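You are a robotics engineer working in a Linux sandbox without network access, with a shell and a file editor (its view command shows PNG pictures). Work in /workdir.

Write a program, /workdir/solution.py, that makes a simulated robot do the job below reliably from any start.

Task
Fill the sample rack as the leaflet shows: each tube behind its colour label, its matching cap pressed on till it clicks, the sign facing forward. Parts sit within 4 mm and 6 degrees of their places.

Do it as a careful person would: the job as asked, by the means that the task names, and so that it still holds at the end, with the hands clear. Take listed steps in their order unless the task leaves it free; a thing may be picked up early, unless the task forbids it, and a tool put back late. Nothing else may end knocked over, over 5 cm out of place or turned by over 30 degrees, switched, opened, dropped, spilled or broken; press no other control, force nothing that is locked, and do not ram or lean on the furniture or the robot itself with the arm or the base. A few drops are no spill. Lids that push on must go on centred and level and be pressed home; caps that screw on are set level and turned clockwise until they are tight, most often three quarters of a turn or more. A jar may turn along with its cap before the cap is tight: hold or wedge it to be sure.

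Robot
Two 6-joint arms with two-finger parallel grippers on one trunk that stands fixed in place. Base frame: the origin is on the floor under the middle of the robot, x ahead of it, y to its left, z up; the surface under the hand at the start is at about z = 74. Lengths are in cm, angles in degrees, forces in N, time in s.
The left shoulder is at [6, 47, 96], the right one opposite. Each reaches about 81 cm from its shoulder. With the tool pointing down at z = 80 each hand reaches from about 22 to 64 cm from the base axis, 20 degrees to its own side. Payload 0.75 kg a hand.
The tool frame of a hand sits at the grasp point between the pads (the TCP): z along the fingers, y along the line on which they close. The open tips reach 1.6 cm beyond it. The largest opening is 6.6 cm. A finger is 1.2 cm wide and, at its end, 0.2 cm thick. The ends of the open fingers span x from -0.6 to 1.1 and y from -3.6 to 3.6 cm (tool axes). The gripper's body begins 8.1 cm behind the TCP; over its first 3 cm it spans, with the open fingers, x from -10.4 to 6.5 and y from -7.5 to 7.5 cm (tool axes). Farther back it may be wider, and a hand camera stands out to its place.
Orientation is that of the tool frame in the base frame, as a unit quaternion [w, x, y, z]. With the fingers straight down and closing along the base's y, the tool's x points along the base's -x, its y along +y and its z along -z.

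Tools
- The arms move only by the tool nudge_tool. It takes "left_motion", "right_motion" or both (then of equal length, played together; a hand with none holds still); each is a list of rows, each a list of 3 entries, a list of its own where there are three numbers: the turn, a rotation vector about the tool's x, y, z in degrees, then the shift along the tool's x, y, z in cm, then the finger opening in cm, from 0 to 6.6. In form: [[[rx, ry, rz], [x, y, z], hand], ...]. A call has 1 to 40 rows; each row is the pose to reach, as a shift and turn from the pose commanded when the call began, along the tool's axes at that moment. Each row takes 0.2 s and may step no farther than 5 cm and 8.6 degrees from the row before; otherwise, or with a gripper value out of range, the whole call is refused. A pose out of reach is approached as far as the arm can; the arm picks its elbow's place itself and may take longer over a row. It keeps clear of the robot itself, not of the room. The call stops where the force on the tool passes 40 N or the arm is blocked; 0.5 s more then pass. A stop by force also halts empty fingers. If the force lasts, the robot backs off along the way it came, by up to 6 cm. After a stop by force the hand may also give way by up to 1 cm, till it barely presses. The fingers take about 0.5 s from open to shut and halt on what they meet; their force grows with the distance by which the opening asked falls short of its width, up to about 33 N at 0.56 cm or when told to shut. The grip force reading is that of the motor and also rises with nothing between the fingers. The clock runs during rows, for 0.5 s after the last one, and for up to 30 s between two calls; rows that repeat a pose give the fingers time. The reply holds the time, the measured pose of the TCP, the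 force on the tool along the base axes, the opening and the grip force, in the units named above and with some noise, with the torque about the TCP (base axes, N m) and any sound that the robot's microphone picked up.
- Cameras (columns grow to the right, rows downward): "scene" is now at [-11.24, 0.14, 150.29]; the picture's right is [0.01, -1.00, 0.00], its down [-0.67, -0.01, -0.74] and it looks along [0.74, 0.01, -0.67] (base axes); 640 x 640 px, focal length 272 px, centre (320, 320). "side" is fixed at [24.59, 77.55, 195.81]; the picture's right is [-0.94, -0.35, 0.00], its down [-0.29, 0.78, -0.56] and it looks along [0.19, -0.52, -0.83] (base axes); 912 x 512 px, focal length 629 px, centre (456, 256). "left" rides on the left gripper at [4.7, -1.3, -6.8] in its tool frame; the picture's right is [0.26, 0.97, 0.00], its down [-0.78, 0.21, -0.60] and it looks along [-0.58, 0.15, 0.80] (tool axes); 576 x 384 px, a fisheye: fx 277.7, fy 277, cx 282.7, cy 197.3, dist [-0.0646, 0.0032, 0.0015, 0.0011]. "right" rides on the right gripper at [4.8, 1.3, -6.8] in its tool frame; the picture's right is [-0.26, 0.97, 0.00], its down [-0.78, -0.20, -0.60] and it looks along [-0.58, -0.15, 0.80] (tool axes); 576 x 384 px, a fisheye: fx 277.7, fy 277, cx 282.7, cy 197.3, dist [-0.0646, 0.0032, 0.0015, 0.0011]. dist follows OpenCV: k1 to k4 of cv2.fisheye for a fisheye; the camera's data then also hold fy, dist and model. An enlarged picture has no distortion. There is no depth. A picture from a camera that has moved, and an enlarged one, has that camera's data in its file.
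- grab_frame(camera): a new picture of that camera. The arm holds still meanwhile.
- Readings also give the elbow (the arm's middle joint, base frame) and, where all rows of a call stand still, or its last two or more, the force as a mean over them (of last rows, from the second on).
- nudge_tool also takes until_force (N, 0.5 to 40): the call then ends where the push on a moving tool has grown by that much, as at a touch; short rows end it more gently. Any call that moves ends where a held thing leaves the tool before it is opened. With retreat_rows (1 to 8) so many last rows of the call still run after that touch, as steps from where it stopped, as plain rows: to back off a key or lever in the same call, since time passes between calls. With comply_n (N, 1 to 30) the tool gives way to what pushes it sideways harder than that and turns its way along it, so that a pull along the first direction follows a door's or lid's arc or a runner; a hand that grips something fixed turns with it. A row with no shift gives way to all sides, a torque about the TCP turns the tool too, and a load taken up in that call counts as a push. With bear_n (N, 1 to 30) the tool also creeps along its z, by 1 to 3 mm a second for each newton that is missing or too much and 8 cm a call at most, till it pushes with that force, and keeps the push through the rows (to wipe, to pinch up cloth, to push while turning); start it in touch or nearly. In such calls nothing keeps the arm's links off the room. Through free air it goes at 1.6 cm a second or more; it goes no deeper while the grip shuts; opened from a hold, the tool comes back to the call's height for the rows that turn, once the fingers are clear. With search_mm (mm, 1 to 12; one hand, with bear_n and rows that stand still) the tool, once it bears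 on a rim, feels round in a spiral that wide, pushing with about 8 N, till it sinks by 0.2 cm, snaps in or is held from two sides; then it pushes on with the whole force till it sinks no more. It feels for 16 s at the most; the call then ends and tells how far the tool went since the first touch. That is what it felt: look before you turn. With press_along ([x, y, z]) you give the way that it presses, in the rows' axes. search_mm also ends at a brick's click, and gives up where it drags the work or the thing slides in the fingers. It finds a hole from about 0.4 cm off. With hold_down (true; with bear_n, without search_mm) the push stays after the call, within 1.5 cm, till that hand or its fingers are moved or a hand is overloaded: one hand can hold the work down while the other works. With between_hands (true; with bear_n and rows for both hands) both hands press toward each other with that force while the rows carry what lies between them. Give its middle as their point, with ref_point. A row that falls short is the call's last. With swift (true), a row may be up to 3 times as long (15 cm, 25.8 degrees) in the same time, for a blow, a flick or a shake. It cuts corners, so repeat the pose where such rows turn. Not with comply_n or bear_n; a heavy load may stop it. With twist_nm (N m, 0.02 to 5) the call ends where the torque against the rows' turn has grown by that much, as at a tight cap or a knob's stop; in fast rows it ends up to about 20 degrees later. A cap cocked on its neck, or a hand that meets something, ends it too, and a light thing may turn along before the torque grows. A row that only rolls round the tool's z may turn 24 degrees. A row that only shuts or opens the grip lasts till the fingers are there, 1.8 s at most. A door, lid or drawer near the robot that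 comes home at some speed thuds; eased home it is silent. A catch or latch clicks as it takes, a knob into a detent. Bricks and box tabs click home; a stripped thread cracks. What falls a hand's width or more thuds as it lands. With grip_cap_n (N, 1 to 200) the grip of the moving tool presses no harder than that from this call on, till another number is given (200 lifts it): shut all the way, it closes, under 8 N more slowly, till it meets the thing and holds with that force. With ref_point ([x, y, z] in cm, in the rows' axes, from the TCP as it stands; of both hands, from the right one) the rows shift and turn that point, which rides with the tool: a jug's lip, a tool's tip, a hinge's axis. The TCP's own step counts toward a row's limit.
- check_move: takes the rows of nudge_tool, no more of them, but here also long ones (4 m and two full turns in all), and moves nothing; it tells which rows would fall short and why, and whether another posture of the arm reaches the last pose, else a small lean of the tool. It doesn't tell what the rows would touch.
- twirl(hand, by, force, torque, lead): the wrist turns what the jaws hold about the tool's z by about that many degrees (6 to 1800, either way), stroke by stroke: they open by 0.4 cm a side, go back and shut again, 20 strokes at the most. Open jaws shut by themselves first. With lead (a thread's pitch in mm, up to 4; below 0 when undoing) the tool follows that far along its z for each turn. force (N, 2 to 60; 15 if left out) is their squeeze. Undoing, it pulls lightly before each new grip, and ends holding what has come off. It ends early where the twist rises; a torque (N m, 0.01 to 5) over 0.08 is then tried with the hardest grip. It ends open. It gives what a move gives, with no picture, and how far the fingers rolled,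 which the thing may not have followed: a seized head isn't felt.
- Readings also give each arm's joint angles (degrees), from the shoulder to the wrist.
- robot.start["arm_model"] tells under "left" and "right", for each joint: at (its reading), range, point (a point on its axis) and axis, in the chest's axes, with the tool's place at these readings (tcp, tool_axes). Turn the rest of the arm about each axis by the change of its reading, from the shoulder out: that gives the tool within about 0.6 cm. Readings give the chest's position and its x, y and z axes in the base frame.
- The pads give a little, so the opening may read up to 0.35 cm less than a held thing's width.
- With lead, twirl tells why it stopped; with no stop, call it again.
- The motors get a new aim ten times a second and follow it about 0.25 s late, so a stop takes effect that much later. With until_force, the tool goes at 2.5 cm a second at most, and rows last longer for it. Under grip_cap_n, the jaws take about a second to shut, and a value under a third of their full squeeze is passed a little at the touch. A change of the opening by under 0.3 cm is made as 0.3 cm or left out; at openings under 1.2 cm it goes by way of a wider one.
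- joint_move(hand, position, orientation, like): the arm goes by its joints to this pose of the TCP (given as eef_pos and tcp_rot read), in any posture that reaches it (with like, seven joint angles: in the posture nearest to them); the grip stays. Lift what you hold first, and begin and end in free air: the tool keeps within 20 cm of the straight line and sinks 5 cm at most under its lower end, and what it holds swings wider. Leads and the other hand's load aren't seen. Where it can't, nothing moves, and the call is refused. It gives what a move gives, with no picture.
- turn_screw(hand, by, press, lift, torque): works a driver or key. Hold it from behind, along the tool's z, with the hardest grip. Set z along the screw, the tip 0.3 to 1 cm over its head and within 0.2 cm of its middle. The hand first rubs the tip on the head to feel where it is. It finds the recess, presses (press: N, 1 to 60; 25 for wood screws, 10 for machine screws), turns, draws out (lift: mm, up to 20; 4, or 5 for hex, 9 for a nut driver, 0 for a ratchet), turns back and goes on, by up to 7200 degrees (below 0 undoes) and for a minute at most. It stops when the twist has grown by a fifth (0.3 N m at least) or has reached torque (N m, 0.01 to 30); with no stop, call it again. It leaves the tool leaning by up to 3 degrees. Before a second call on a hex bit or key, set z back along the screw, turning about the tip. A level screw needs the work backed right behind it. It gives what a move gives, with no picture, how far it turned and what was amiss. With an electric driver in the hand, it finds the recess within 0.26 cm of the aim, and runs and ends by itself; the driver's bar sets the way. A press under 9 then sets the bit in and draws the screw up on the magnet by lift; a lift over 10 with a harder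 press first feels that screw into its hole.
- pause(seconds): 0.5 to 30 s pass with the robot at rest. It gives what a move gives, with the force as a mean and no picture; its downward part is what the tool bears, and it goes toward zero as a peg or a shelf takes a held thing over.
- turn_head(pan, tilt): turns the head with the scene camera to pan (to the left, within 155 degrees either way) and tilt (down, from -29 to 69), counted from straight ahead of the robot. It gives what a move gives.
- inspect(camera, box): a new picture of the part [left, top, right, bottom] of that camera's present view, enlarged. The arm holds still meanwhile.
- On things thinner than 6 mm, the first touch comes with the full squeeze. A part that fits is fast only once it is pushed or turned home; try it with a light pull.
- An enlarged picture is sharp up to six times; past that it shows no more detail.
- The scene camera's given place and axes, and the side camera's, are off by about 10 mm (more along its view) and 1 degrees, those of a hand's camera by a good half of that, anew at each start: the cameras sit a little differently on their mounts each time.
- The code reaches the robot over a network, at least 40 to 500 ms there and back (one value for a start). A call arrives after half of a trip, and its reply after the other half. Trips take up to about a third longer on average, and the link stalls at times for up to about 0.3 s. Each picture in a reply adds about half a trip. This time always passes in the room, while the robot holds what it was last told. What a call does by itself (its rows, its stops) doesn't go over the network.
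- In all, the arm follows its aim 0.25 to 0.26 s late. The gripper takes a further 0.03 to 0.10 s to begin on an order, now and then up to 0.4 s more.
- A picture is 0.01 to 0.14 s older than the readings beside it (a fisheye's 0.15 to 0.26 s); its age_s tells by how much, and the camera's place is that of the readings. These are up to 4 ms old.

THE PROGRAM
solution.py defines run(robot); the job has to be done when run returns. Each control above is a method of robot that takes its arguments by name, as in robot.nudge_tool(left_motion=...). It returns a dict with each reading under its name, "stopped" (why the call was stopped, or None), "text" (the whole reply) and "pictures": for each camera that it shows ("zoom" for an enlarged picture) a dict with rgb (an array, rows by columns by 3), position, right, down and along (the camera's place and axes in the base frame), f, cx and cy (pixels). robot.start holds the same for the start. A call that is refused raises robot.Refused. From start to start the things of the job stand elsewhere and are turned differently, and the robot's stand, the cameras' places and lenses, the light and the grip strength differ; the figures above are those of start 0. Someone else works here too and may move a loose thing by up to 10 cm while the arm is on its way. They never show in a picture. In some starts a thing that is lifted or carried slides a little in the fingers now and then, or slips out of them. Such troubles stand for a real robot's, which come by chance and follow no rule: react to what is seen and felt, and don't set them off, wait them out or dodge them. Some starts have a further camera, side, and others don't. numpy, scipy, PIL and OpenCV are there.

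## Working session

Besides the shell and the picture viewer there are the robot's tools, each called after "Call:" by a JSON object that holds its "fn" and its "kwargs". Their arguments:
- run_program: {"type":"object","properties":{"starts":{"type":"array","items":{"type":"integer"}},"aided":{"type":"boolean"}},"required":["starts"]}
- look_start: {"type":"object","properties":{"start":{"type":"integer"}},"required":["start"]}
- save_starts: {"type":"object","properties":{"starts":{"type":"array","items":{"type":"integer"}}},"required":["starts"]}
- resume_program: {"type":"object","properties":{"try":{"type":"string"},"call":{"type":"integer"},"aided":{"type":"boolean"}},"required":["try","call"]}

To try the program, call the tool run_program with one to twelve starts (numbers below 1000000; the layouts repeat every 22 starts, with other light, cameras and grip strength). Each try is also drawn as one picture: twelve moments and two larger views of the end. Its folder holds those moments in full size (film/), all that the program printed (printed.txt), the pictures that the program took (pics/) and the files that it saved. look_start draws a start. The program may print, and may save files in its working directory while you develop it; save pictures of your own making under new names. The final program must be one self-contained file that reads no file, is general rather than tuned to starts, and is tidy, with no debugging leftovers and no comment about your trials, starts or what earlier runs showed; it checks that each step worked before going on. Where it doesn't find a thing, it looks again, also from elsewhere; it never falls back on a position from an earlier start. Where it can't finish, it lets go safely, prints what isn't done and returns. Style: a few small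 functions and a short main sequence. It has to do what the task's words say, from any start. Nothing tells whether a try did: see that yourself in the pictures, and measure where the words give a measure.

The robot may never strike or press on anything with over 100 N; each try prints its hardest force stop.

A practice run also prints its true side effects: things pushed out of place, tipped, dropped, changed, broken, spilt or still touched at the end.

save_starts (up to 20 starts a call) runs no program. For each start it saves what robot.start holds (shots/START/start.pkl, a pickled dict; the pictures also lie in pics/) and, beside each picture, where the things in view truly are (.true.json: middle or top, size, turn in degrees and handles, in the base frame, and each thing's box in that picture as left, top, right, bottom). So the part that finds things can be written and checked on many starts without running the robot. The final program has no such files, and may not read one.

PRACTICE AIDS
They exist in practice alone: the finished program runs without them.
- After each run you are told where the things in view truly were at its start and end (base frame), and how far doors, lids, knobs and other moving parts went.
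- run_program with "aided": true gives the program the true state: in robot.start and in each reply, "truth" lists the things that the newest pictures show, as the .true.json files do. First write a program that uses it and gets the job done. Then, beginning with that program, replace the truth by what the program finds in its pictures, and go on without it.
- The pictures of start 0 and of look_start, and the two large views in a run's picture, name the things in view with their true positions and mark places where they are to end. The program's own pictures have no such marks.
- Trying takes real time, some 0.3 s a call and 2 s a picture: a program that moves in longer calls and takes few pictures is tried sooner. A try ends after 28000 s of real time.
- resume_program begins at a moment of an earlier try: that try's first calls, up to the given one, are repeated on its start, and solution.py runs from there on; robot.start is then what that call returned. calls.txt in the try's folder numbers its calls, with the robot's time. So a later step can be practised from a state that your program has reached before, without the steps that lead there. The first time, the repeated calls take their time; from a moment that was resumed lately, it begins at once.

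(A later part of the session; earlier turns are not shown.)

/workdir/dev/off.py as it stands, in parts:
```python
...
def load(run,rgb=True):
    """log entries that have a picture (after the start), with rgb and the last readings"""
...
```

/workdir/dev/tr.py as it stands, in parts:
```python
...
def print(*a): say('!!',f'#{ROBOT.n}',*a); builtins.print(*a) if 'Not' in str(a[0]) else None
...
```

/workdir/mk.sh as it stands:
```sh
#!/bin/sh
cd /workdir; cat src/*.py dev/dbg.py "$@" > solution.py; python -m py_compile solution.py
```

View /workdir/v/m.png

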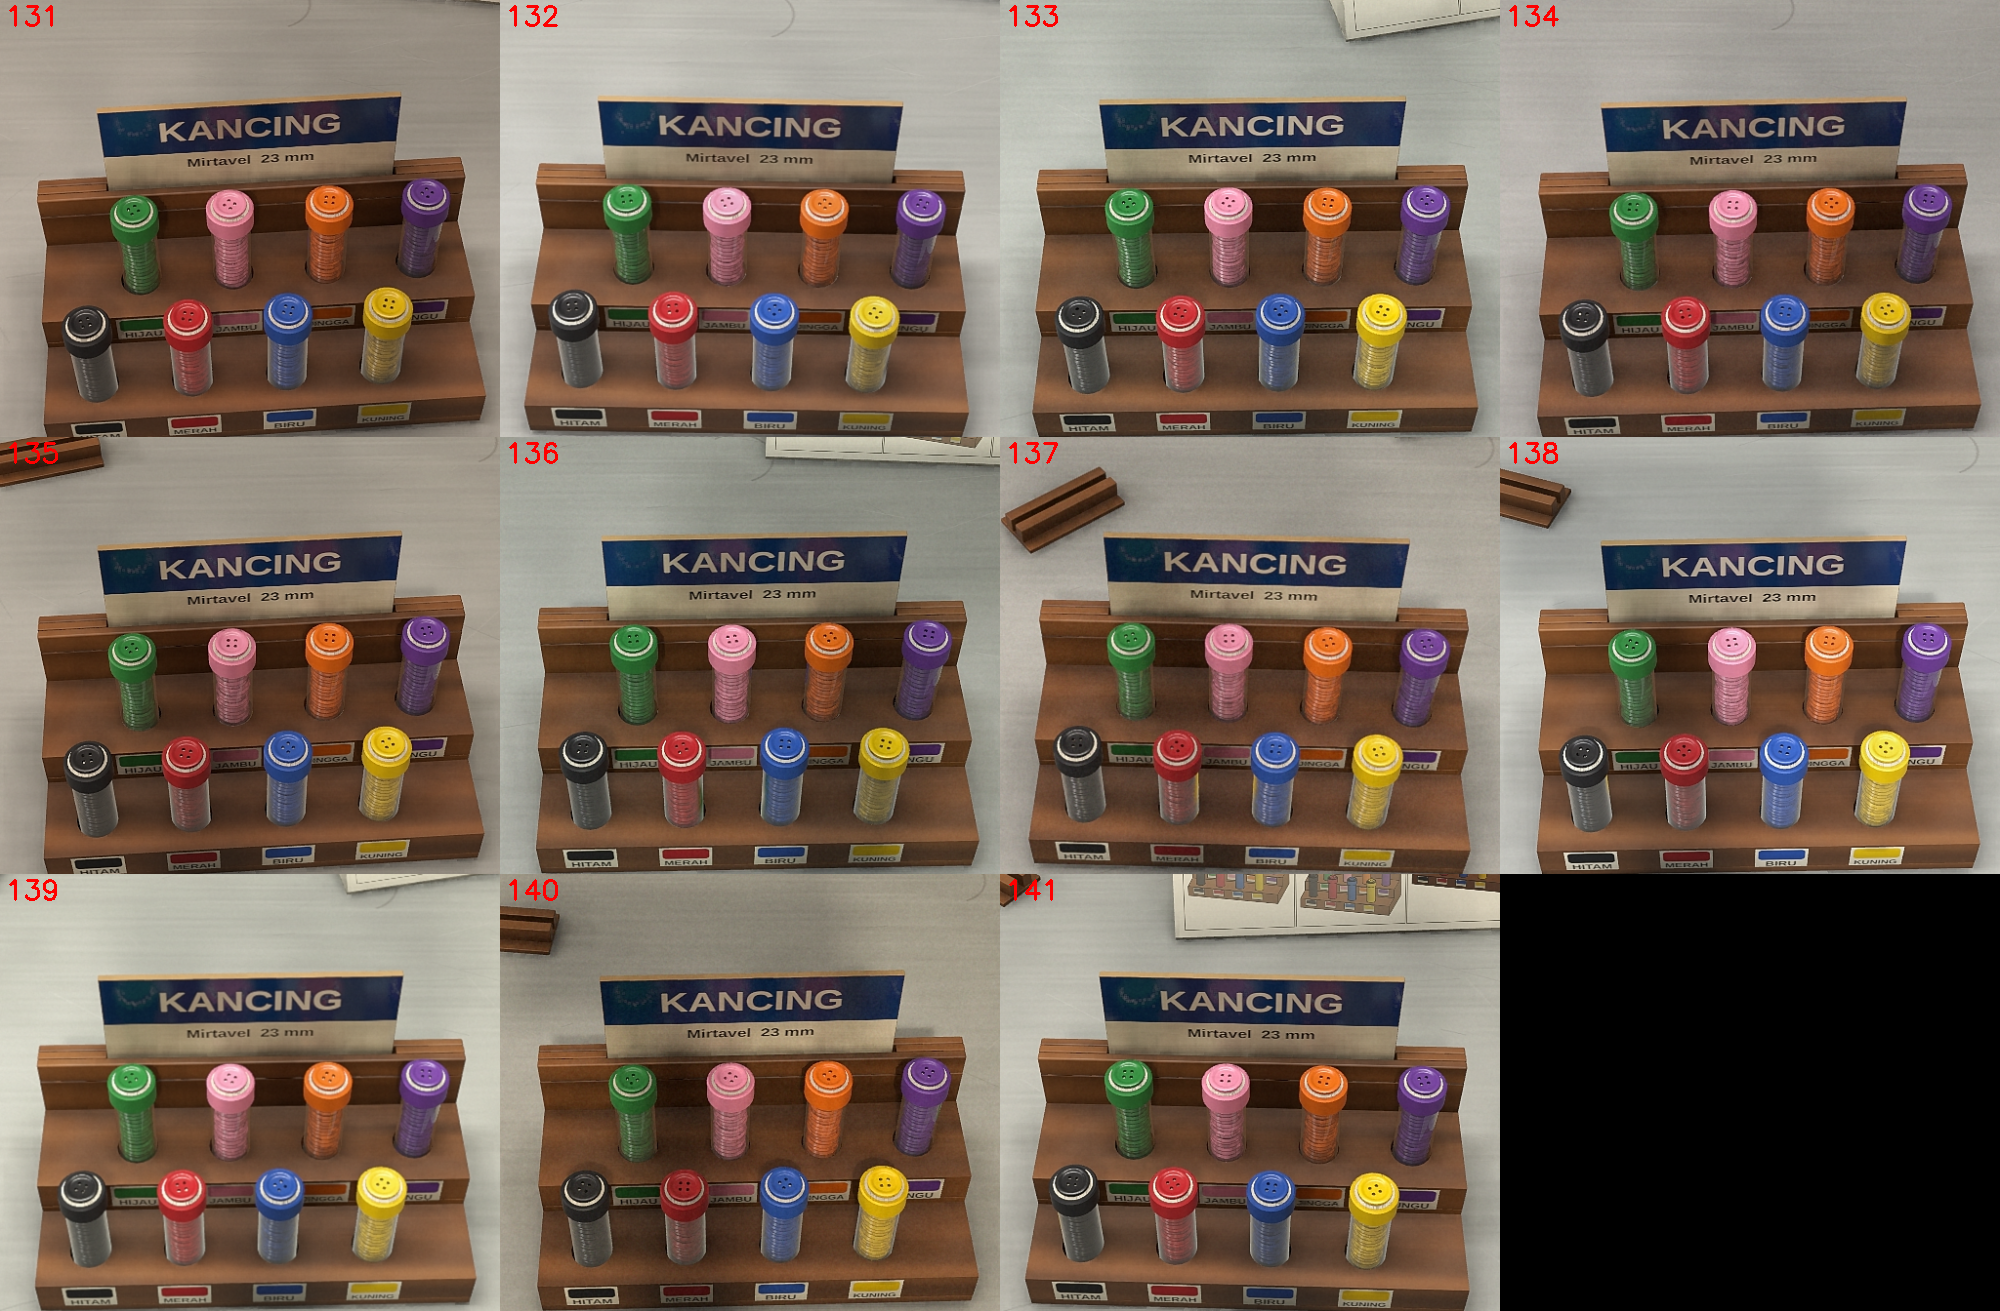

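Call:
{"fn": "run_program", "kwargs": {"starts": [142,143,144,145,146,147,148,149,150,151,152]}}

```text
start 142: the program ran to its end; ended at 1286 s after 857 calls; force stops 0; side effects: none; picture: runs/056_start142/film.png
truly, at the start (base frame, cm): sample rack middle [60.3, 10.1, 79.9], turned -77.0 degrees; black button tube middle [58.8, 52.9, 78.8], turned -101.0 degrees; red button tube middle [43.4, -4.3, 78.8], turned -77.0 degrees; blue button tube middle [56.5, 36.6, 78.8], turned -87.0 degrees; yellow button tube middle [58.3, -27.0, 78.8], turned -57.0 degrees; green button tube middle [61.8, 45.0, 78.8], turned 106.0 degrees; pink button tube middle [55.0, -33.3, 78.8], turned -94.0 degrees; orange button tube middle [46.7, 21.2, 78.8], turned -87.0 degrees; purple button tube middle [60.8, -15.6, 78.8], turned 77.0 degrees; header sign middle [76.3, 38.8, 79.2], turned -87.0 degrees; black tube cap middle [39.2, -18.0, 75.0], turned 130.0 degrees; red tube cap middle [50.0, 48.8, 75.0], turned 25.0 degrees; blue tube cap middle [38.9, -31.4, 75.0], turned 46.0 degrees; yellow tube cap middle [43.6, 29.6, 75.0], turned -101.0 degrees; green tube cap middle [51.4, -16.8, 75.0], turned 63.0 degrees; pink tube cap middle [44.7, 37.5, 75.0], turned -29.0 degrees
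truly, at the end (base frame, cm): sample rack middle [37.5, -2.2, 79.9], turned -94.0 degrees; black button tube middle [33.6, 9.5, 79.8], turned -123.0 degrees; red button tube middle [33.2, 2.9, 79.8], turned -105.0 degrees; blue button tube middle [32.8, -3.5, 79.8], turned -83.0 degrees; yellow button tube middle [32.4, -10.0, 79.8], turned -58.0 degrees; green button tube middle [39.9, 5.8, 83.0], turned 91.0 degrees; pink button tube middle [39.4, -0.7, 83.0], turned -95.0 degrees; orange button tube middle [39.0, -7.2, 83.0], turned -44.0 degrees; purple button tube middle [38.7, -13.7, 83.0], turned 73.0 degrees; header sign middle [43.7, -2.5, 88.7], turned -94.0 degrees; black tube cap middle [33.6, 9.5, 84.4], turned 48.0 degrees; red tube cap middle [33.2, 2.9, 84.4], turned 45.0 degrees; blue tube cap middle [32.8, -3.5, 84.4], turned 26.0 degrees; yellow tube cap middle [32.4, -10.0, 84.4], turned -79.0 degrees; green tube cap middle [39.9, 5.8, 87.6], turned 11.0 degrees; pink tube cap middle [39.4, -0.7, 87.6], turned -29.0 degrees
the rack is not where it was
the pink tube has slid in the fingers
The rack is filled.

start 143: the program ran to its end; ended at 1259 s after 774 calls; force stops 0; side effects: none; picture: runs/056_start143/film.png
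truly, at the start (base frame, cm): sample rack middle [56.2, -1.5, 79.9], turned -92.0 degrees; black button tube middle [63.2, 43.3, 78.8], turned -76.0 degrees; red button tube middle [57.3, -20.4, 78.8], turned -95.0 degrees; blue button tube middle [52.6, 26.6, 78.8], turned -88.0 degrees; yellow button tube middle [58.3, -33.3, 78.8], turned -83.0 degrees; green button tube middle [52.1, 37.8, 78.8], turned -121.0 degrees; pink button tube middle [54.6, -37.8, 78.8], turned -3.0 degrees; orange button tube middle [55.8, 21.9, 78.8], turned -104.0 degrees; purple button tube middle [51.7, -27.4, 78.8], turned -110.0 degrees; header sign middle [62.0, 29.5, 79.2], turned -89.0 degrees; black tube cap middle [33.2, -18.6, 75.0], turned 107.0 degrees; red tube cap middle [40.1, 32.4, 75.0], turned -48.0 degrees; blue tube cap middle [35.3, -39.5, 75.0], turned -145.0 degrees; yellow tube cap middle [41.5, 17.8, 75.0], turned -104.0 degrees; green tube cap middle [39.6, -16.2, 75.0], turned 67.0 degrees; pink tube cap middle [34.8, 23.6, 75.0], turned 131.0 degrees
truly, at the end (base frame, cm): sample rack middle [35.1, -1.1, 79.9], turned -86.0 degrees; black button tube middle [29.8, 9.9, 79.8], turned -11.0 degrees; red button tube middle [30.2, 3.5, 79.8], turned -142.0 degrees; blue button tube middle [30.7, -3.0, 79.8], turned -74.0 degrees; yellow button tube middle [31.3, -9.6, 79.8], turned -64.0 degrees; green button tube middle [36.4, 7.1, 83.0], turned -102.0 degrees; pink button tube middle [36.8, 0.6, 83.0], turned 16.0 degrees; orange button tube middle [37.3, -5.9, 83.0], turned -96.0 degrees; purple button tube middle [37.8, -12.4, 83.0], turned -96.0 degrees; header sign middle [41.4, -0.6, 88.7], turned -86.0 degrees; black tube cap middle [29.8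, 9.9, 84.4], turned -38.0 degrees; red tube cap middle [30.2, 3.5, 84.4], turned -28.0 degrees; blue tube cap middle [30.7, -3.0, 84.4], turned -156.0 degrees; yellow tube cap middle [31.3, -9.6, 84.4], turned -164.0 degrees; green tube cap middle [36.4, 7.1, 87.6], turned -58.0 degrees; pink tube cap middle [36.8, 0.6, 87.6], turned 70.0 degrees
the black tube has been moved
The rack is filled.

start 144: the program ran to its end; ended at 363 s after 233 calls; force stops 0; side effects: none; picture: runs/056_start144/film.png
truly, at the start (base frame, cm): sample rack middle [58.6, -10.9, 79.9], turned -90.0 degrees; black button tube middle [40.2, 22.6, 78.8], turned -100.0 degrees; red button tube middle [43.1, -24.6, 78.8], turned -67.0 degrees; blue button tube middle [62.1, 12.1, 78.8], turned -111.0 degrees; yellow button tube middle [61.0, -41.5, 78.8], turned -122.0 degrees; green button tube middle [59.8, 20.3, 78.8], turned -96.0 degrees; pink button tube middle [54.1, -52.6, 78.8], turned -63.0 degrees; orange button tube middle [53.4, 9.8, 78.8], turned -111.0 degrees; purple button tube middle [64.3, -32.0, 78.8], turned -56.0 degrees; header sign middle [72.8, 17.9, 79.2], turned -129.0 degrees; black tube cap middle [32.8, -25.1, 75.0], turned 143.0 degrees; red tube cap middle [51.6, 26.6, 75.0], turned -4.0 degrees; blue tube cap middle [33.9, -38.3, 75.0], turned 146.0 degrees; yellow tube cap middle [47.2, 4.5, 75.0], turned -56.0 degrees; green tube cap middle [40.6, -30.2, 75.0], turned 57.0 degrees; pink tube cap middle [38.9, 8.5, 75.0], turned -179.0 degrees
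truly, at the end (base frame, cm): sample rack middle [58.6, -10.9, 79.9], turned -90.0 degrees; black button tube middle [40.2, 22.6, 78.8], turned -100.0 degrees; red button tube middle [41.5, -47.6, 78.8], turned -98.0 degrees; blue button tube middle [62.1, 12.1, 78.8], turned -111.0 degrees; yellow button tube middle [61.0, -41.5, 78.8], turned -122.0 degrees; green button tube middle [59.8, 20.3, 78.8], turned -96.0 degrees; pink button tube middle [54.1, -52.6, 78.8], turned -63.0 degrees; orange button tube middle [36.7, 43.4, 78.8], turned -111.0 degrees; purple button tube middle [64.3, -32.0, 78.8], turned -56.0 degrees; header sign middle [72.8, 17.9, 79.2], turned -129.0 degrees; black tube cap middle [32.8, -25.1, 75.0], turned 143.0 degrees; red tube cap middle [51.6, 26.6, 75.0], turned -4.0 degrees; blue tube cap middle [33.9, -38.3, 75.0], turned 146.0 degrees; yellow tube cap middle [30.0, 28.0, 75.0], turned -135.0 degrees; green tube cap middle [40.6, -30.2, 75.0], turned 57.0 degrees; pink tube cap middle [50.1, 41.5, 75.0], turned -138.0 degrees
the rack is not where it was
the rack is not where it was
the rack is not where it was
the rack is not where it was
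the rack is not where it was
the rack is not where it was
the rack is not where it was
the rack is not where it was
Not done: green tube, pink tube, orange tube, purple tube, black tube, red tube, blue tube, yellow tube, green cap, pink cap, orange cap, purple cap, black cap, red cap, blue cap, yellow cap, sign

start 145: the program ran to its end; ended at 1280 s after 769 calls; force stops 0; side effects: none; picture: runs/056_start145/film.png
truly, at the start (base frame, cm): sample rack middle [50.9, -0.6, 79.9], turned 155.0 degrees; black button tube middle [61.9, 42.3, 78.8], turned -117.0 degrees; red button tube middle [58.4, -23.6, 78.8], turned -122.0 degrees; blue button tube middle [61.2, 17.0, 78.8], turned 106.0 degrees; yellow button tube middle [58.5, -31.4, 78.8], turned 101.0 degrees; green button tube middle [57.9, 31.1, 78.8], turned -90.0 degrees; pink button tube middle [50.9, -34.8, 78.8], turned -73.0 degrees; orange button tube middle [51.5, 21.2, 78.8], turned -117.0 degrees; purple button tube middle [52.7, -18.0, 78.8], turned -107.0 degrees; header sign middle [66.7, 30.9, 79.2], turned -88.0 degrees; black tube cap middle [39.6, -27.7, 75.0], turned 120.0 degrees; red tube cap middle [35.1, 32.9, 75.0], turned -34.0 degrees; blue tube cap middle [41.6, -39.6, 75.0], turned -151.0 degrees; yellow tube cap middle [38.0, 18.9, 75.0], turned -30.0 degrees; green tube cap middle [51.4, -24.0, 75.0], turned 93.0 degrees; pink tube cap middle [47.2, 33.0, 75.0], turned -24.0 degrees
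truly, at the end (base frame, cm): sample rack middle [35.7, -1.4, 79.9], turned -88.0 degrees; black button tube middle [30.7, 9.7, 79.8], turned -121.0 degrees; red button tube middle [30.9, 3.4, 79.8], turned -152.0 degrees; blue button tube middle [31.2, -3.3, 79.8], turned 126.0 degrees; yellow button tube middle [31.4, -9.8, 79.8], turned 116.0 degrees; green button tube middle [37.3, 6.7, 83.0], turned -75.0 degrees; pink button tube middle [37.4, 0.2, 83.0], turned -76.0 degrees; orange button tube middle [37.7, -6.3, 83.0], turned -99.0 degrees; purple button tube middle [38.1, -12.8, 83.0], turned -70.0 degrees; header sign middle [42.0, -1.1, 88.7], turned -88.0 degrees; black tube cap middle [30.7, 9.7, 84.4], turned 70.0 degrees; red tube cap middle [30.9, 3.4, 84.4], turned -4.0 degrees; blue tube cap middle [31.2, -3.3, 84.4], turned 168.0 degrees; yellow tube cap middle [31.4, -9.8, 84.4], turned 40.0 degrees; green tube cap middle [37.3, 6.7, 87.6], turned 123.0 degrees; pink tube cap middle [37.4, 0.2, 87.6], turned -57.0 degrees
the pink cap has been moved
The rack is filled.

start 146: the program ran to its end; ended at 1197 s after 745 calls; force stops 0; side effects: none; picture: runs/056_start146/film.png
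truly, at the start (base frame, cm): sample rack middle [56.5, -0.7, 79.9], turned -100.0 degrees; black button tube middle [58.0, 44.9, 78.8], turned -177.0 degrees; red button tube middle [63.5, -24.3, 78.8], turned -66.0 degrees; blue button tube middle [53.7, 27.9, 78.8], turned -55.0 degrees; yellow button tube middle [58.2, -31.6, 78.8], turned -67.0 degrees; green button tube middle [52.5, 34.2, 78.8], turned -79.0 degrees; pink button tube middle [58.1, -40.6, 78.8], turned -115.0 degrees; orange button tube middle [42.8, 12.5, 78.8], turned -70.0 degrees; purple button tube middle [41.1, -13.3, 78.8], turned -119.0 degrees; header sign middle [63.6, 32.8, 79.2], turned -65.0 degrees; black tube cap middle [55.4, -25.2, 75.0], turned 118.0 degrees; red tube cap middle [36.2, 28.8, 75.0], turned 15.0 degrees; blue tube cap middle [34.8, -40.1, 75.0], turned -155.0 degrees; yellow tube cap middle [42.2, 20.6, 75.0], turned -88.0 degrees; green tube cap middle [47.8, -20.9, 75.0], turned 66.0 degrees; pink tube cap middle [46.7, 30.3, 75.0], turned -63.0 degrees
truly, at the end (base frame, cm): sample rack middle [35.5, -1.6, 79.9], turned -96.0 degrees; black button tube middle [32.0, 10.3, 79.8], turned -151.0 degrees; red button tube middle [31.4, 3.6, 79.8], turned -62.0 degrees; blue button tube middle [30.9, -2.8, 79.8], turned -39.0 degrees; yellow button tube middle [30.1, -9.2, 79.8], turned -62.0 degrees; green button tube middle [38.2, 6.3, 83.0], turned -60.0 degrees; pink button tube middle [37.5, -0.2, 83.0], turned -103.0 degrees; orange button tube middle [36.8, -6.6, 83.0], turned -128.0 degrees; purple button tube middle [36.3, -13.1, 83.0], turned -135.0 degrees; header sign middle [41.8, -2.2, 88.7], turned -96.0 degrees; black tube cap middle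 [32.0, 10.3, 84.4], turned 157.0 degrees; red tube cap middle [31.4, 3.6, 84.4], turned 35.0 degrees; blue tube cap middle [30.9, -2.8, 84.4], turned -165.0 degrees; yellow tube cap middle [30.1, -9.2, 84.4], turned -78.0 degrees; green tube cap middle [38.2, 6.3, 87.6], turned 48.0 degrees; pink tube cap middle [37.5, -0.2, 87.6], turned -113.0 degrees
The rack is filled.

start 147: the program ran to its end; ended at 1440 s after 747 calls; force stops 0; side effects: none; picture: runs/056_start147/film.png
truly, at the start (base frame, cm): sample rack middle [58.9, 8.9, 79.9], turned -93.0 degrees; black button tube middle [39.2, 44.2, 78.8], turned -23.0 degrees; red button tube middle [56.9, -9.7, 78.8], turned -82.0 degrees; blue button tube middle [57.8, 38.0, 78.8], turned -92.0 degrees; yellow button tube middle [63.1, -23.8, 78.8], turned -114.0 degrees; green button tube middle [51.6, 40.1, 78.8], turned -116.0 degrees; pink button tube middle [57.5, -22.8, 78.8], turned 14.0 degrees; orange button tube middle [59.5, 28.8, 78.8], turned -53.0 degrees; purple button tube middle [51.4, -11.7, 78.8], turned -54.0 degrees; header sign middle [70.5, 40.6, 79.2], turned -82.0 degrees; black tube cap middle [36.7, -16.5, 75.0], turned 118.0 degrees; red tube cap middle [52.0, 46.1, 75.0], turned 17.0 degrees; blue tube cap middle [42.7, -33.9, 75.0], turned 159.0 degrees; yellow tube cap middle [42.9, 29.2, 75.0], turned -87.0 degrees; green tube cap middle [32.2, 1.8, 75.0], turned 97.0 degrees; pink tube cap middle [41.7, 37.1, 75.0], turned -132.0 degrees
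truly, at the end (base frame, cm): sample rack middle [35.8, -1.1, 79.9], turned -95.0 degrees; black button tube middle [32.4, 10.7, 79.8], turned -53.0 degrees; red button tube middle [31.8, 4.1, 79.8], turned -107.0 degrees; blue button tube middle [31.3, -2.4, 79.8], turned -86.0 degrees; yellow button tube middle [30.6, -8.7, 79.8], turned -111.0 degrees; green button tube middle [38.5, 6.7, 83.0], turned -111.0 degrees; pink button tube middle [37.8, 0.3, 83.0], turned 14.0 degrees; orange button tube middle [37.2, -6.2, 83.0], turned -55.0 degrees; purple button tube middle [36.8, -12.7, 83.0], turned -78.0 degrees; header sign middle [42.1, -1.6, 88.7], turned -95.0 degrees; black tube cap middle [32.4, 10.7, 84.4], turned 101.0 degrees; red tube cap middle [31.8, 4.1, 84.4], turned -24.0 degrees; blue tube cap middle [31.3, -2.4, 84.4], turned -160.0 degrees; yellow tube cap middle [30.6, -8.7, 84.4], turned -176.0 degrees; green tube cap middle [38.5, 6.7, 87.6], turned 7.0 degrees; pink tube cap middle [37.8, 0.3, 87.6], turned 101.0 degrees
The rack is filled.

start 148: the program ran to its end; ended at 1320 s after 838 calls; force stops 0; side effects: none; picture: runs/056_start148/film.png
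truly, at the start (base frame, cm): sample rack middle [55.0, -5.9, 79.9], turned 5.0 degrees; black button tube middle [51.1, 41.9, 78.8], turned 155.0 degrees; red button tube middle [59.2, -23.5, 78.8], turned -122.0 degrees; blue button tube middle [37.6, 19.1, 78.8], turned 133.0 degrees; yellow button tube middle [62.1, -29.4, 78.8], turned -95.0 degrees; green button tube middle [55.8, 30.7, 78.8], turned -114.0 degrees; pink button tube middle [63.9, -37.9, 78.8], turned -80.0 degrees; orange button tube middle [44.4, 13.7, 78.8], turned -92.0 degrees; purple button tube middle [64.6, -22.2, 78.8], turned -104.0 degrees; header sign middle [75.6, 18.1, 79.2], turned -103.0 degrees; black tube cap middle [51.8, -26.4, 75.0], turned 95.0 degrees; red tube cap middle [55.2, 20.0, 75.0], turned 28.0 degrees; blue tube cap middle [32.6, -28.8, 75.0], turned 152.0 degrees; yellow tube cap middle [56.1, 8.8, 75.0], turned -127.0 degrees; green tube cap middle [33.0, -12.2, 75.0], turned 56.0 degrees; pink tube cap middle [36.7, 24.3, 75.0], turned -88.0 degrees
truly, at the end (base frame, cm): sample rack middle [34.3, -1.8, 79.9], turned -90.0 degrees; black button tube middle [29.8, 9.6, 79.8], turned 155.0 degrees; red button tube middle [29.8, 3.2, 79.8], turned -77.0 degrees; blue button tube middle [29.8, -3.3, 79.8], turned 169.0 degrees; yellow button tube middle [29.9, -9.9, 79.8], turned -82.0 degrees; green button tube middle [36.1, 6.4, 83.0], turned -105.0 degrees; pink button tube middle [36.3, -0.1, 83.0], turned -72.0 degrees; orange button tube middle [36.1, -6.7, 83.0], turned -123.0 degrees; purple button tube middle [36.3, -13.2, 83.0], turned -114.0 degrees; header sign middle [40.5, -1.7, 88.7], turned -90.0 degrees; black tube cap middle [29.8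, 9.6, 84.4], turned 85.0 degrees; red tube cap middle [29.8, 3.2, 84.4], turned -2.0 degrees; blue tube cap middle [29.8, -3.3, 84.4], turned 82.0 degrees; yellow tube cap middle [29.9, -9.9, 84.4], turned -127.0 degrees; green tube cap middle [36.1, 6.4, 87.6], turned 137.0 degrees; pink tube cap middle [36.3, -0.1, 87.6], turned -109.0 degrees
the sign has slid in the fingers
The rack is filled.

start 149: the program ran to its end; ended at 1215 s after 775 calls; force stops 0; side effects: none; picture: runs/056_start149/film.png
truly, at the start (base frame, cm): sample rack middle [58.6, -10.2, 79.9], turned -87.0 degrees; black button tube middle [64.3, 28.5, 78.8], turned -153.0 degrees; red button tube middle [56.1, -29.7, 78.8], turned -88.0 degrees; blue button tube middle [63.0, 9.7, 78.8], turned 66.0 degrees; yellow button tube middle [64.8, -35.7, 78.8], turned -64.0 degrees; green button tube middle [59.1, 18.6, 78.8], turned -75.0 degrees; pink button tube middle [55.7, -44.9, 78.8], turned -98.0 degrees; orange button tube middle [53.1, 13.0, 78.8], turned 40.0 degrees; purple button tube middle [56.4, -38.8, 78.8], turned -123.0 degrees; header sign middle [74.6, 16.9, 79.2], turned -102.0 degrees; black tube cap middle [36.4, -34.2, 75.0], turned 108.0 degrees; red tube cap middle [36.9, 22.9, 75.0], turned -31.0 degrees; blue tube cap middle [32.9, -47.4, 75.0], turned -172.0 degrees; yellow tube cap middle [39.9, 7.1, 75.0], turned -74.0 degrees; green tube cap middle [43.9, -21.0, 75.0], turned 94.0 degrees; pink tube cap middle [44.6, 15.4, 75.0], turned -43.0 degrees
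truly, at the end (base frame, cm): sample rack middle [35.9, -1.0, 79.9], turned -88.0 degrees; black button tube middle [31.2, 10.2, 79.8], turned -142.0 degrees; red button tube middle [31.3, 3.7, 79.8], turned -77.0 degrees; blue button tube middle [31.4, -2.7, 79.8], turned 103.0 degrees; yellow button tube middle [31.7, -9.3, 79.8], turned -43.0 degrees; green button tube middle [37.7, 7.1, 83.0], turned -32.0 degrees; pink button tube middle [37.7, 0.7, 83.0], turned -99.0 degrees; orange button tube middle [37.9, -5.8, 83.0], turned 91.0 degrees; purple button tube middle [38.3, -12.3, 83.0], turned -99.0 degrees; header sign middle [42.2, -0.7, 88.7], turned -88.0 degrees; black tube cap middle [31.2, 10.2, 84.4], turned -156.0 degrees; red tube cap middle [31.3, 3.7, 84.4], turned -42.0 degrees; blue tube cap middle [31.4, -2.7, 84.4], turned 139.0 degrees; yellow tube cap middle [31.7, -9.3, 84.4], turned 47.0 degrees; green tube cap middle [37.7, 7.1, 87.6], turned 145.0 degrees; pink tube cap middle [37.7, 0.7, 87.6], turned -55.0 degrees
The rack is filled.

start 150: the program ran to its end; ended at 1696 s after 889 calls; force stops 0; side effects: none; picture: runs/056_start150/film.png
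truly, at the start (base frame, cm): sample rack middle [63.7, -10.8, 79.9], turned -79.0 degrees; black button tube middle [60.2, 25.3, 78.8], turned -97.0 degrees; red button tube middle [47.3, -21.4, 78.8], turned -85.0 degrees; blue button tube middle [44.9, 5.3, 78.8], turned -113.0 degrees; yellow button tube middle [64.0, -34.6, 78.8], turned -88.0 degrees; green button tube middle [58.7, 10.5, 78.8], turned -110.0 degrees; pink button tube middle [53.8, -49.6, 78.8], turned -116.0 degrees; orange button tube middle [50.5, -1.6, 78.8], turned -71.0 degrees; purple button tube middle [64.6, -39.7, 78.8], turned -128.0 degrees; header sign middle [70.4, 20.1, 79.2], turned -126.0 degrees; black tube cap middle [39.9, -28.8, 75.0], turned 73.0 degrees; red tube cap middle [52.7, 11.5, 75.0], turned 51.0 degrees; blue tube cap middle [55.8, -37.4, 75.0], turned 178.0 degrees; yellow tube cap middle [36.7, 4.6, 75.0], turned -66.0 degrees; green tube cap middle [49.8, -34.8, 75.0], turned 41.0 degrees; pink tube cap middle [33.3, 11.4, 75.0], turned -90.0 degrees
truly, at the end (base frame, cm): sample rack middle [36.1, -1.7, 79.9], turned -90.0 degrees; black button tube middle [31.7, 9.7, 79.8], turned -80.0 degrees; red button tube middle [31.6, 3.1, 79.8], turned -57.0 degrees; blue button tube middle [31.6, -3.2, 79.8], turned -80.0 degrees; yellow button tube middle [31.5, -9.8, 79.8], turned -70.0 degrees; green button tube middle [38.1, 6.3, 83.0], turned -100.0 degrees; pink button tube middle [37.9, -0.2, 83.0], turned -70.0 degrees; orange button tube middle [37.9, -6.6, 83.0], turned -78.0 degrees; purple button tube middle [38.0, -13.2, 83.0], turned -163.0 degrees; header sign middle [42.4, -1.6, 88.7], turned -90.0 degrees; black tube cap middle [31.7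, 9.7, 84.4], turned 25.0 degrees; red tube cap middle [31.6, 3.1, 84.4], turned 139.0 degrees; blue tube cap middle [31.6, -3.2, 84.4], turned -165.0 degrees; yellow tube cap middle [31.5, -9.8, 84.4], turned 175.0 degrees; green tube cap middle [38.1, 6.3, 87.6], turned 122.0 degrees; pink tube cap middle [37.9, -0.2, 87.6], turned -65.0 degrees
The rack is filled.

start 151: the program ran to its end; ended at 1279 s after 809 calls; force stops 0; side effects: none; picture: runs/056_start151/film.png
truly, at the start (base frame, cm): sample rack middle [53.7, -1.3, 79.9], turned -88.0 degrees; black button tube middle [65.3, 37.8, 78.8], turned -74.0 degrees; red button tube middle [42.0, -13.3, 78.8], turned -108.0 degrees; blue button tube middle [49.9, 26.4, 78.8], turned -68.0 degrees; yellow button tube middle [52.7, -32.7, 78.8], turned 135.0 degrees; green button tube middle [62.2, 24.7, 78.8], turned -75.0 degrees; pink button tube middle [59.1, -35.6, 78.8], turned -93.0 degrees; orange button tube middle [66.2, 11.0, 78.8], turned -108.0 degrees; purple button tube middle [54.2, -20.8, 78.8], turned -60.0 degrees; header sign middle [74.3, 30.2, 79.2], turned -118.0 degrees; black tube cap middle [41.1, -27.8, 75.0], turned 75.0 degrees; red tube cap middle [34.8, 32.7, 75.0], turned -13.0 degrees; blue tube cap middle [53.7, -43.8, 75.0], turned 167.0 degrees; yellow tube cap middle [35.1, 10.4, 75.0], turned -120.0 degrees; green tube cap middle [45.1, -21.6, 75.0], turned 68.0 degrees; pink tube cap middle [45.9, 18.6, 75.0], turned -166.0 degrees
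truly, at the end (base frame, cm): sample rack middle [36.7, -1.8, 79.9], turned -89.0 degrees; black button tube middle [32.0, 9.5, 79.8], turned -73.0 degrees; red button tube middle [32.2, 3.0, 79.8], turned -101.0 degrees; blue button tube middle [32.2, -3.4, 79.8], turned -56.0 degrees; yellow button tube middle [32.2, -10.1, 79.8], turned 146.0 degrees; green button tube middle [38.5, 6.4, 83.0], turned -68.0 degrees; pink button tube middle [38.5, -0.2, 83.0], turned -76.0 degrees; orange button tube middle [38.6, -6.7, 83.0], turned -91.0 degrees; purple button tube middle [38.8, -13.2, 83.0], turned -72.0 degrees; header sign middle [43.0, -1.6, 88.7], turned -89.0 degrees; black tube cap middle [32.0, 9.5, 84.4], turned 25.0 degrees; red tube cap middle [32.2, 3.0, 84.4], turned 16.0 degrees; blue tube cap middle [32.2, -3.4, 84.4], turned -163.0 degrees; yellow tube cap middle [32.2, -10.1, 84.4], turned -80.0 degrees; green tube cap middle [38.5, 6.4, 87.6], turned 7.0 degrees; pink tube cap middle [38.5, -0.2, 87.6], turned -108.0 degrees
the pink cap has been moved
The rack is filled.

start 152: the program ran to its end; ended at 1264 s after 893 calls; force stops 0; side effects: none; picture: runs/056_start152/film.png
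truly, at the start (base frame, cm): sample rack middle [56.1, 3.0, 79.9], turned 5.0 degrees; black button tube middle [56.5, 43.9, 78.8], turned -61.0 degrees; red button tube middle [60.2, -16.8, 78.8], turned -83.0 degrees; blue button tube middle [39.6, 21.4, 78.8], turned -134.0 degrees; yellow button tube middle [59.2, -27.3, 78.8], turned -120.0 degrees; green button tube middle [51.1, 33.7, 78.8], turned 44.0 degrees; pink button tube middle [56.1, -33.8, 78.8], turned -91.0 degrees; orange button tube middle [46.9, 15.1, 78.8], turned -107.0 degrees; purple button tube middle [51.9, -17.6, 78.8], turned 116.0 degrees; header sign middle [61.2, 26.1, 79.2], turned -75.0 degrees; black tube cap middle [34.9, -16.2, 75.0], turned 84.0 degrees; red tube cap middle [51.3, 25.8, 75.0], turned 0.0 degrees; blue tube cap middle [34.9, -40.6, 75.0], turned 168.0 degrees; yellow tube cap middle [36.3, 11.1, 75.0], turned -125.0 degrees; green tube cap middle [41.9, -22.9, 75.0], turned 104.0 degrees; pink tube cap middle [39.0, 28.5, 75.0], turned -64.0 degrees
truly, at the end (base frame, cm): sample rack middle [34.8, -2.1, 79.9], turned -88.0 degrees; black button tube middle [30.0, 9.2, 79.8], turned -68.0 degrees; red button tube middle [30.1, 2.6, 79.8], turned -78.0 degrees; blue button tube middle [30.4, -3.8, 79.8], turned -93.0 degrees; yellow button tube middle [30.5, -10.3, 79.8], turned -107.0 degrees; green button tube middle [36.4, 6.2, 83.0], turned 58.0 degrees; pink button tube middle [36.6, -0.4, 83.0], turned -75.0 degrees; orange button tube middle [36.8, -6.9, 83.0], turned 5.0 degrees; purple button tube middle [37.1, -13.4, 83.0], turned 105.0 degrees; header sign middle [41.1, -1.8, 88.7], turned -88.0 degrees; black tube cap middle [30.0, 9.2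, 84.4], turned 114.0 degrees; red tube cap middle [30.1, 2.6, 84.4], turned -12.0 degrees; blue tube cap middle [30.4, -3.8, 84.4], turned -105.0 degrees; yellow tube cap middle [30.5, -10.3, 84.4], turned -174.0 degrees; green tube cap middle [36.4, 6.2, 87.6], turned 25.0 degrees; pink tube cap middle [36.6, -0.4, 87.6], turned -34.0 degrees
the purple tube has slid in the fingers
the blue cap has been moved
The rack is filled.
```

```bash
cd /workdir; tail -62 runs/056_start144/calls.txt | awk '{printf "%s:%s ", $1,$4}'; echo; python - <<'E'
import glob,cv2,numpy as np,json
d='runs/056_start144'
F=sorted(glob.glob(d+'/pics/*_zoom.png'),key=lambda f:int(f.split('/')[-1].split('_')[0]))
ims=[]
for f in F:
    j=json.load(open(f[:-4]+'.json'))
    if j['position'][2]<130 and int(f.split('/')[-1].split('_')[0])>150:
        im=cv2.resize(cv2.imread(f),(480,480),interpolation=cv2.INTER_AREA); cv2.putText(im,f.split('/')[-1][:3],(5,25),0,.9,(0,0,255),2); ims.append(im); print(f,np.round(j['position'],1))
ims=ims[-12:]; ims+=[ims[0]*0]*(-len(ims)%4)
cv2.imwrite('v/m.png',np.vstack([np.hstack(ims[i:i+4]) for i in range(0,len(ims),4)]))
E
```

```text
172:nudge_tool 173:inspect 174:nudge_tool 175:nudge_tool 176:nudge_tool 177:joint_move 178:nudge_tool 179:inspect 180:inspect 181:inspect 182:nudge_tool 183:inspect 184:nudge_tool 185:nudge_tool 186:nudge_tool 187:joint_move 188:nudge_tool 189:inspect 190:inspect 191:inspect 192:nudge_tool 193:inspect 194:nudge_tool 195:nudge_tool 196:nudge_tool 197:joint_move 198:nudge_tool 199:inspect 200:inspect 201:inspect 202:nudge_tool 203:inspect 204:nudge_tool 205:inspect 206:nudge_tool 207:nudge_tool 208:nudge_tool 209:nudge_tool 210:joint_move 211:nudge_tool 212:joint_move 213:nudge_tool 214:inspect 215:inspect 216:inspect 217:nudge_tool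 218:inspect 219:nudge_tool 220:nudge_tool 221:nudge_tool 222:joint_move 223:nudge_tool 224:inspect 225:inspect 226:inspect 227:nudge_tool 228:inspect 229:nudge_tool 230:nudge_tool 231:nudge_tool 232:joint_move 233:nudge_tool 
runs/056_start144/pics/159_zoom.png [40.6  7.8 94.6]
runs/056_start144/pics/162_zoom.png [40.5  7.8 84.1]
runs/056_start144/pics/165_zoom.png [40.6  7.6 80.5]
runs/056_start144/pics/170_zoom.png [32.1 34.8 94.8]
runs/056_start144/pics/183_zoom.png [ 48.3 -13.4  96.2]
runs/056_start144/pics/194_zoom.png [ 48.4 -13.6  96.1]
runs/056_start144/pics/205_zoom.png [ 48.8 -15.4  95.1]
runs/056_start144/pics/216_zoom.png [ 47.8 -13.9  95.2]
runs/056_start144/pics/227_zoom.png [ 50.1 -16.5  95.2]
runs/056_start144/pics/238_zoom.png [ 47.3 -10.3  95.3]
runs/056_start144/pics/240_zoom.png [ 47.7 -10.5  87.7]
runs/056_start144/pics/254_zoom.png [ 49.2 -14.7  96. ]
runs/056_start144/pics/265_zoom.png [ 48.4 -13.5  96. ]
```

View /workdir/v/m.png

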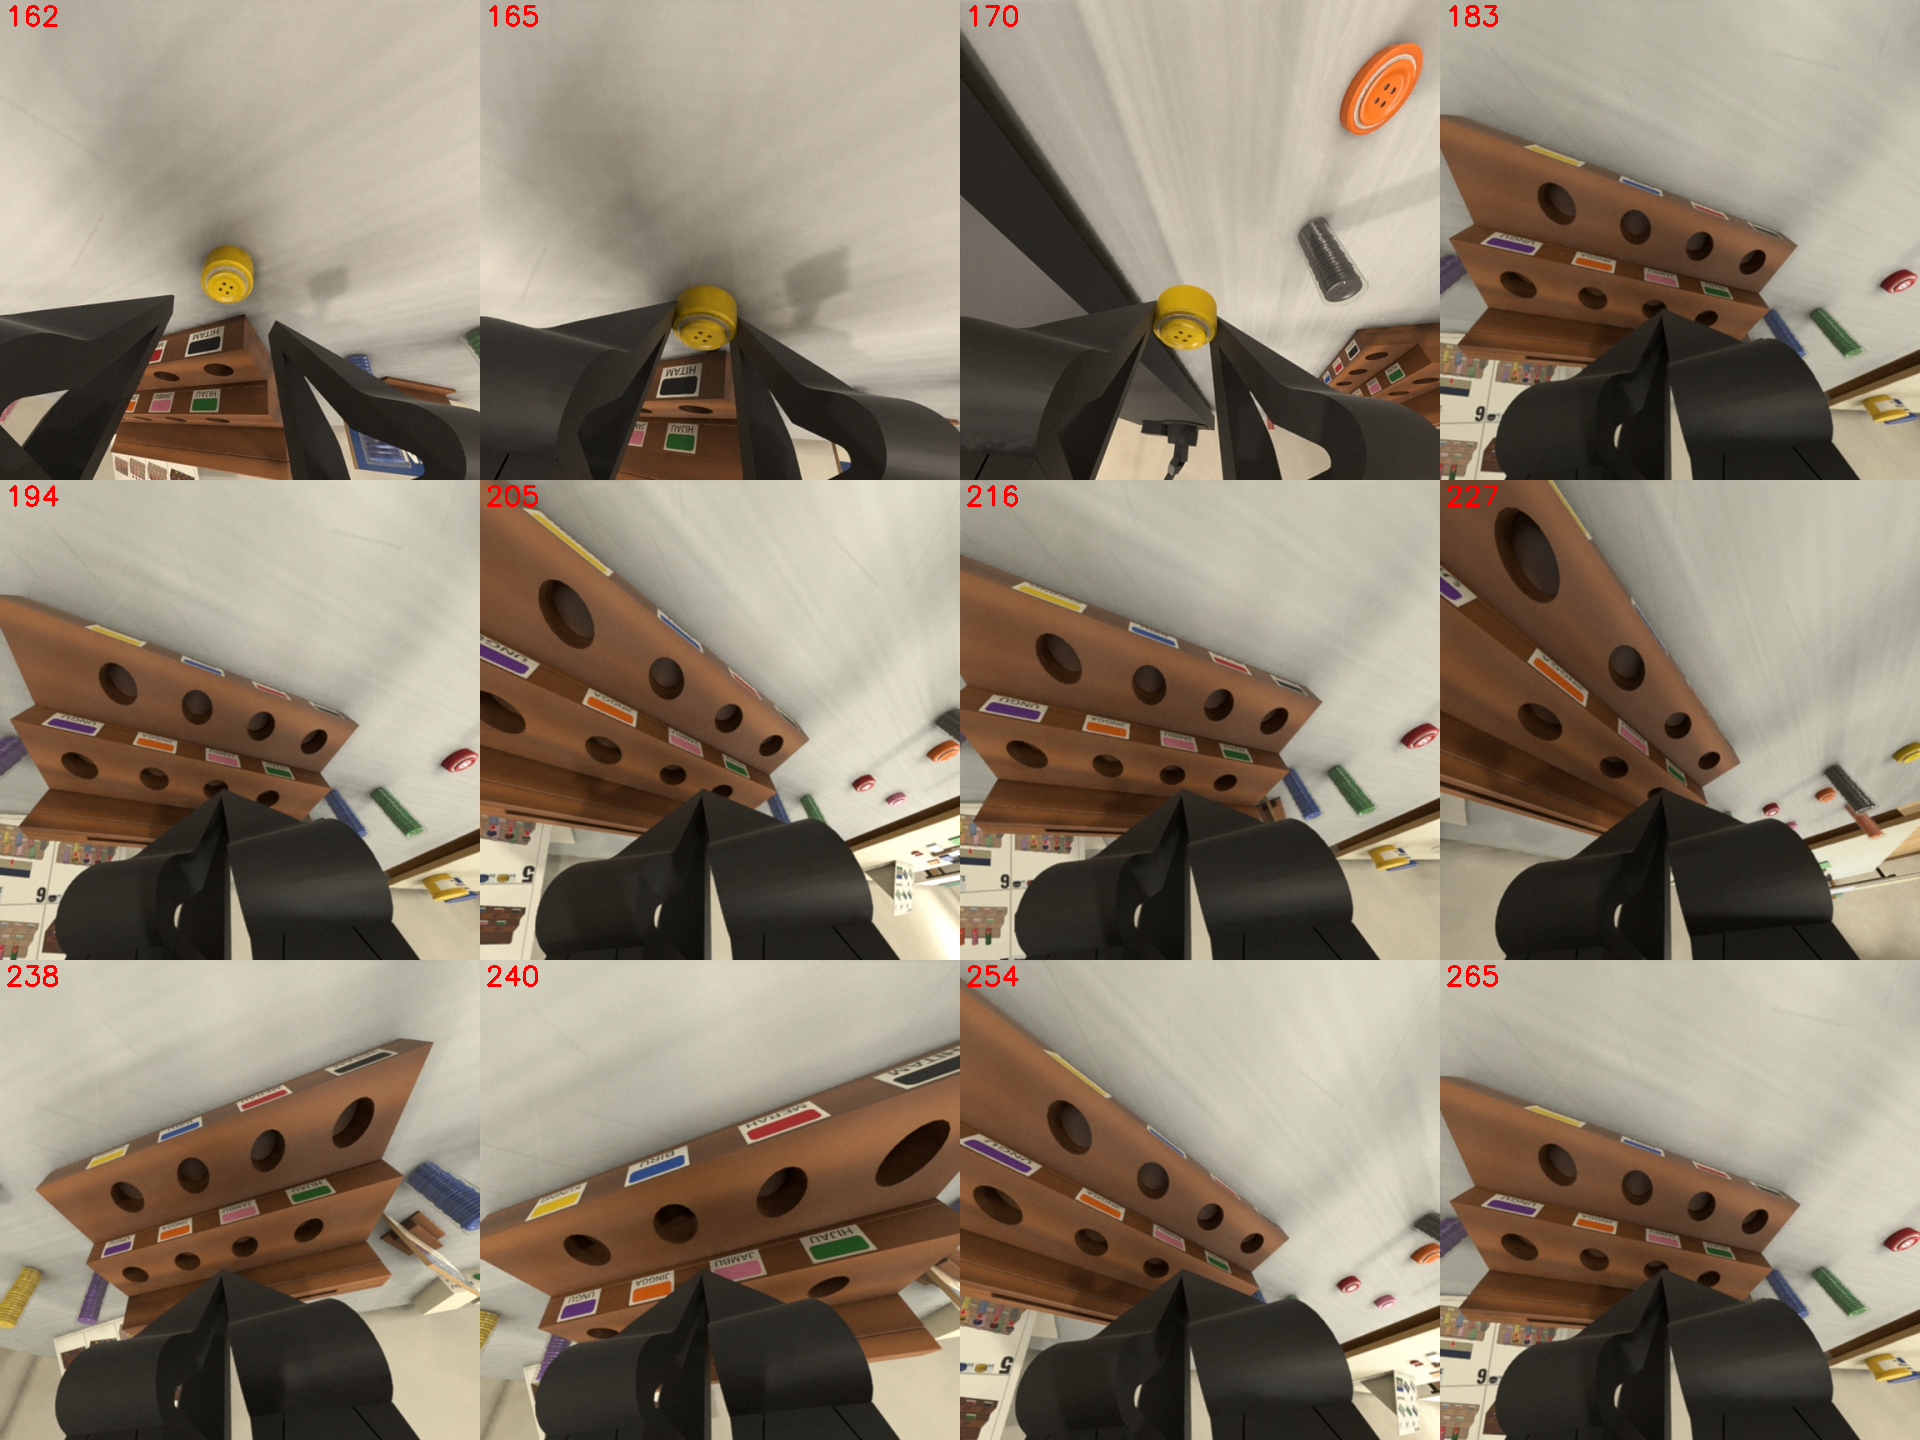

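```bash
cd /workdir && cp solution.py final_055.py && cat > dev/short.py <<'E'
def fill_rack(bench): return False
E
./mk.sh dev/tr.py dev/short.py
```

```text
(no output)
```

Call:
{"fn": "run_program", "kwargs": {"starts": [144], "aided": true}}

```text
start 144: the program ran to its end; ended at 385 s after 246 calls; force stops 0; side effects: none; picture: runs/057_start144/film.png
truly, at the start (base frame, cm): sample rack middle [58.6, -10.9, 79.9], turned -90.0 degrees; black button tube middle [40.2, 22.6, 78.8], turned -100.0 degrees; red button tube middle [43.1, -24.6, 78.8], turned -67.0 degrees; blue button tube middle [62.1, 12.1, 78.8], turned -111.0 degrees; yellow button tube middle [61.0, -41.5, 78.8], turned -122.0 degrees; green button tube middle [59.8, 20.3, 78.8], turned -96.0 degrees; pink button tube middle [54.1, -52.6, 78.8], turned -63.0 degrees; orange button tube middle [53.4, 9.8, 78.8], turned -111.0 degrees; purple button tube middle [64.3, -32.0, 78.8], turned -56.0 degrees; header sign middle [72.8, 17.9, 79.2], turned -129.0 degrees; black tube cap middle [32.8, -25.1, 75.0], turned 143.0 degrees; red tube cap middle [51.6, 26.6, 75.0], turned -4.0 degrees; blue tube cap middle [33.9, -38.3, 75.0], turned 146.0 degrees; yellow tube cap middle [47.2, 4.5, 75.0], turned -56.0 degrees; green tube cap middle [40.6, -30.2, 75.0], turned 57.0 degrees; pink tube cap middle [38.9, 8.5, 75.0], turned -179.0 degrees
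truly, at the end (base frame, cm): sample rack middle [36.5, -2.4, 79.9], turned -91.0 degrees; black button tube middle [40.2, 22.6, 78.8], turned -100.0 degrees; red button tube middle [40.4, -49.8, 78.8], turned -87.0 degrees; blue button tube middle [62.1, 12.1, 78.8], turned -111.0 degrees; yellow button tube middle [61.0, -41.5, 78.8], turned -122.0 degrees; green button tube middle [59.8, 20.3, 78.8], turned -96.0 degrees; pink button tube middle [54.1, -52.6, 78.8], turned -63.0 degrees; orange button tube middle [36.4, 43.2, 78.8], turned -111.0 degrees; purple button tube middle [64.3, -32.0, 78.8], turned -56.0 degrees; header sign middle [72.8, 17.9, 79.2], turned -129.0 degrees; black tube cap middle [32.8, -25.1, 75.0], turned 143.0 degrees; red tube cap middle [51.6, 26.6, 75.0], turned -4.0 degrees; blue tube cap middle [33.9, -38.3, 75.0], turned 146.0 degrees; yellow tube cap middle [29.9, 28.5, 75.0], turned -126.0 degrees; green tube cap middle [40.6, -30.2, 75.0], turned 57.0 degrees; pink tube cap middle [49.9, 41.5, 75.0], turned -128.0 degrees
Not done: green tube, pink tube, orange tube, purple tube, black tube, red tube, blue tube, yellow tube, green cap, pink cap, orange cap, purple cap, black cap, red cap, blue cap, yellow cap, sign
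```

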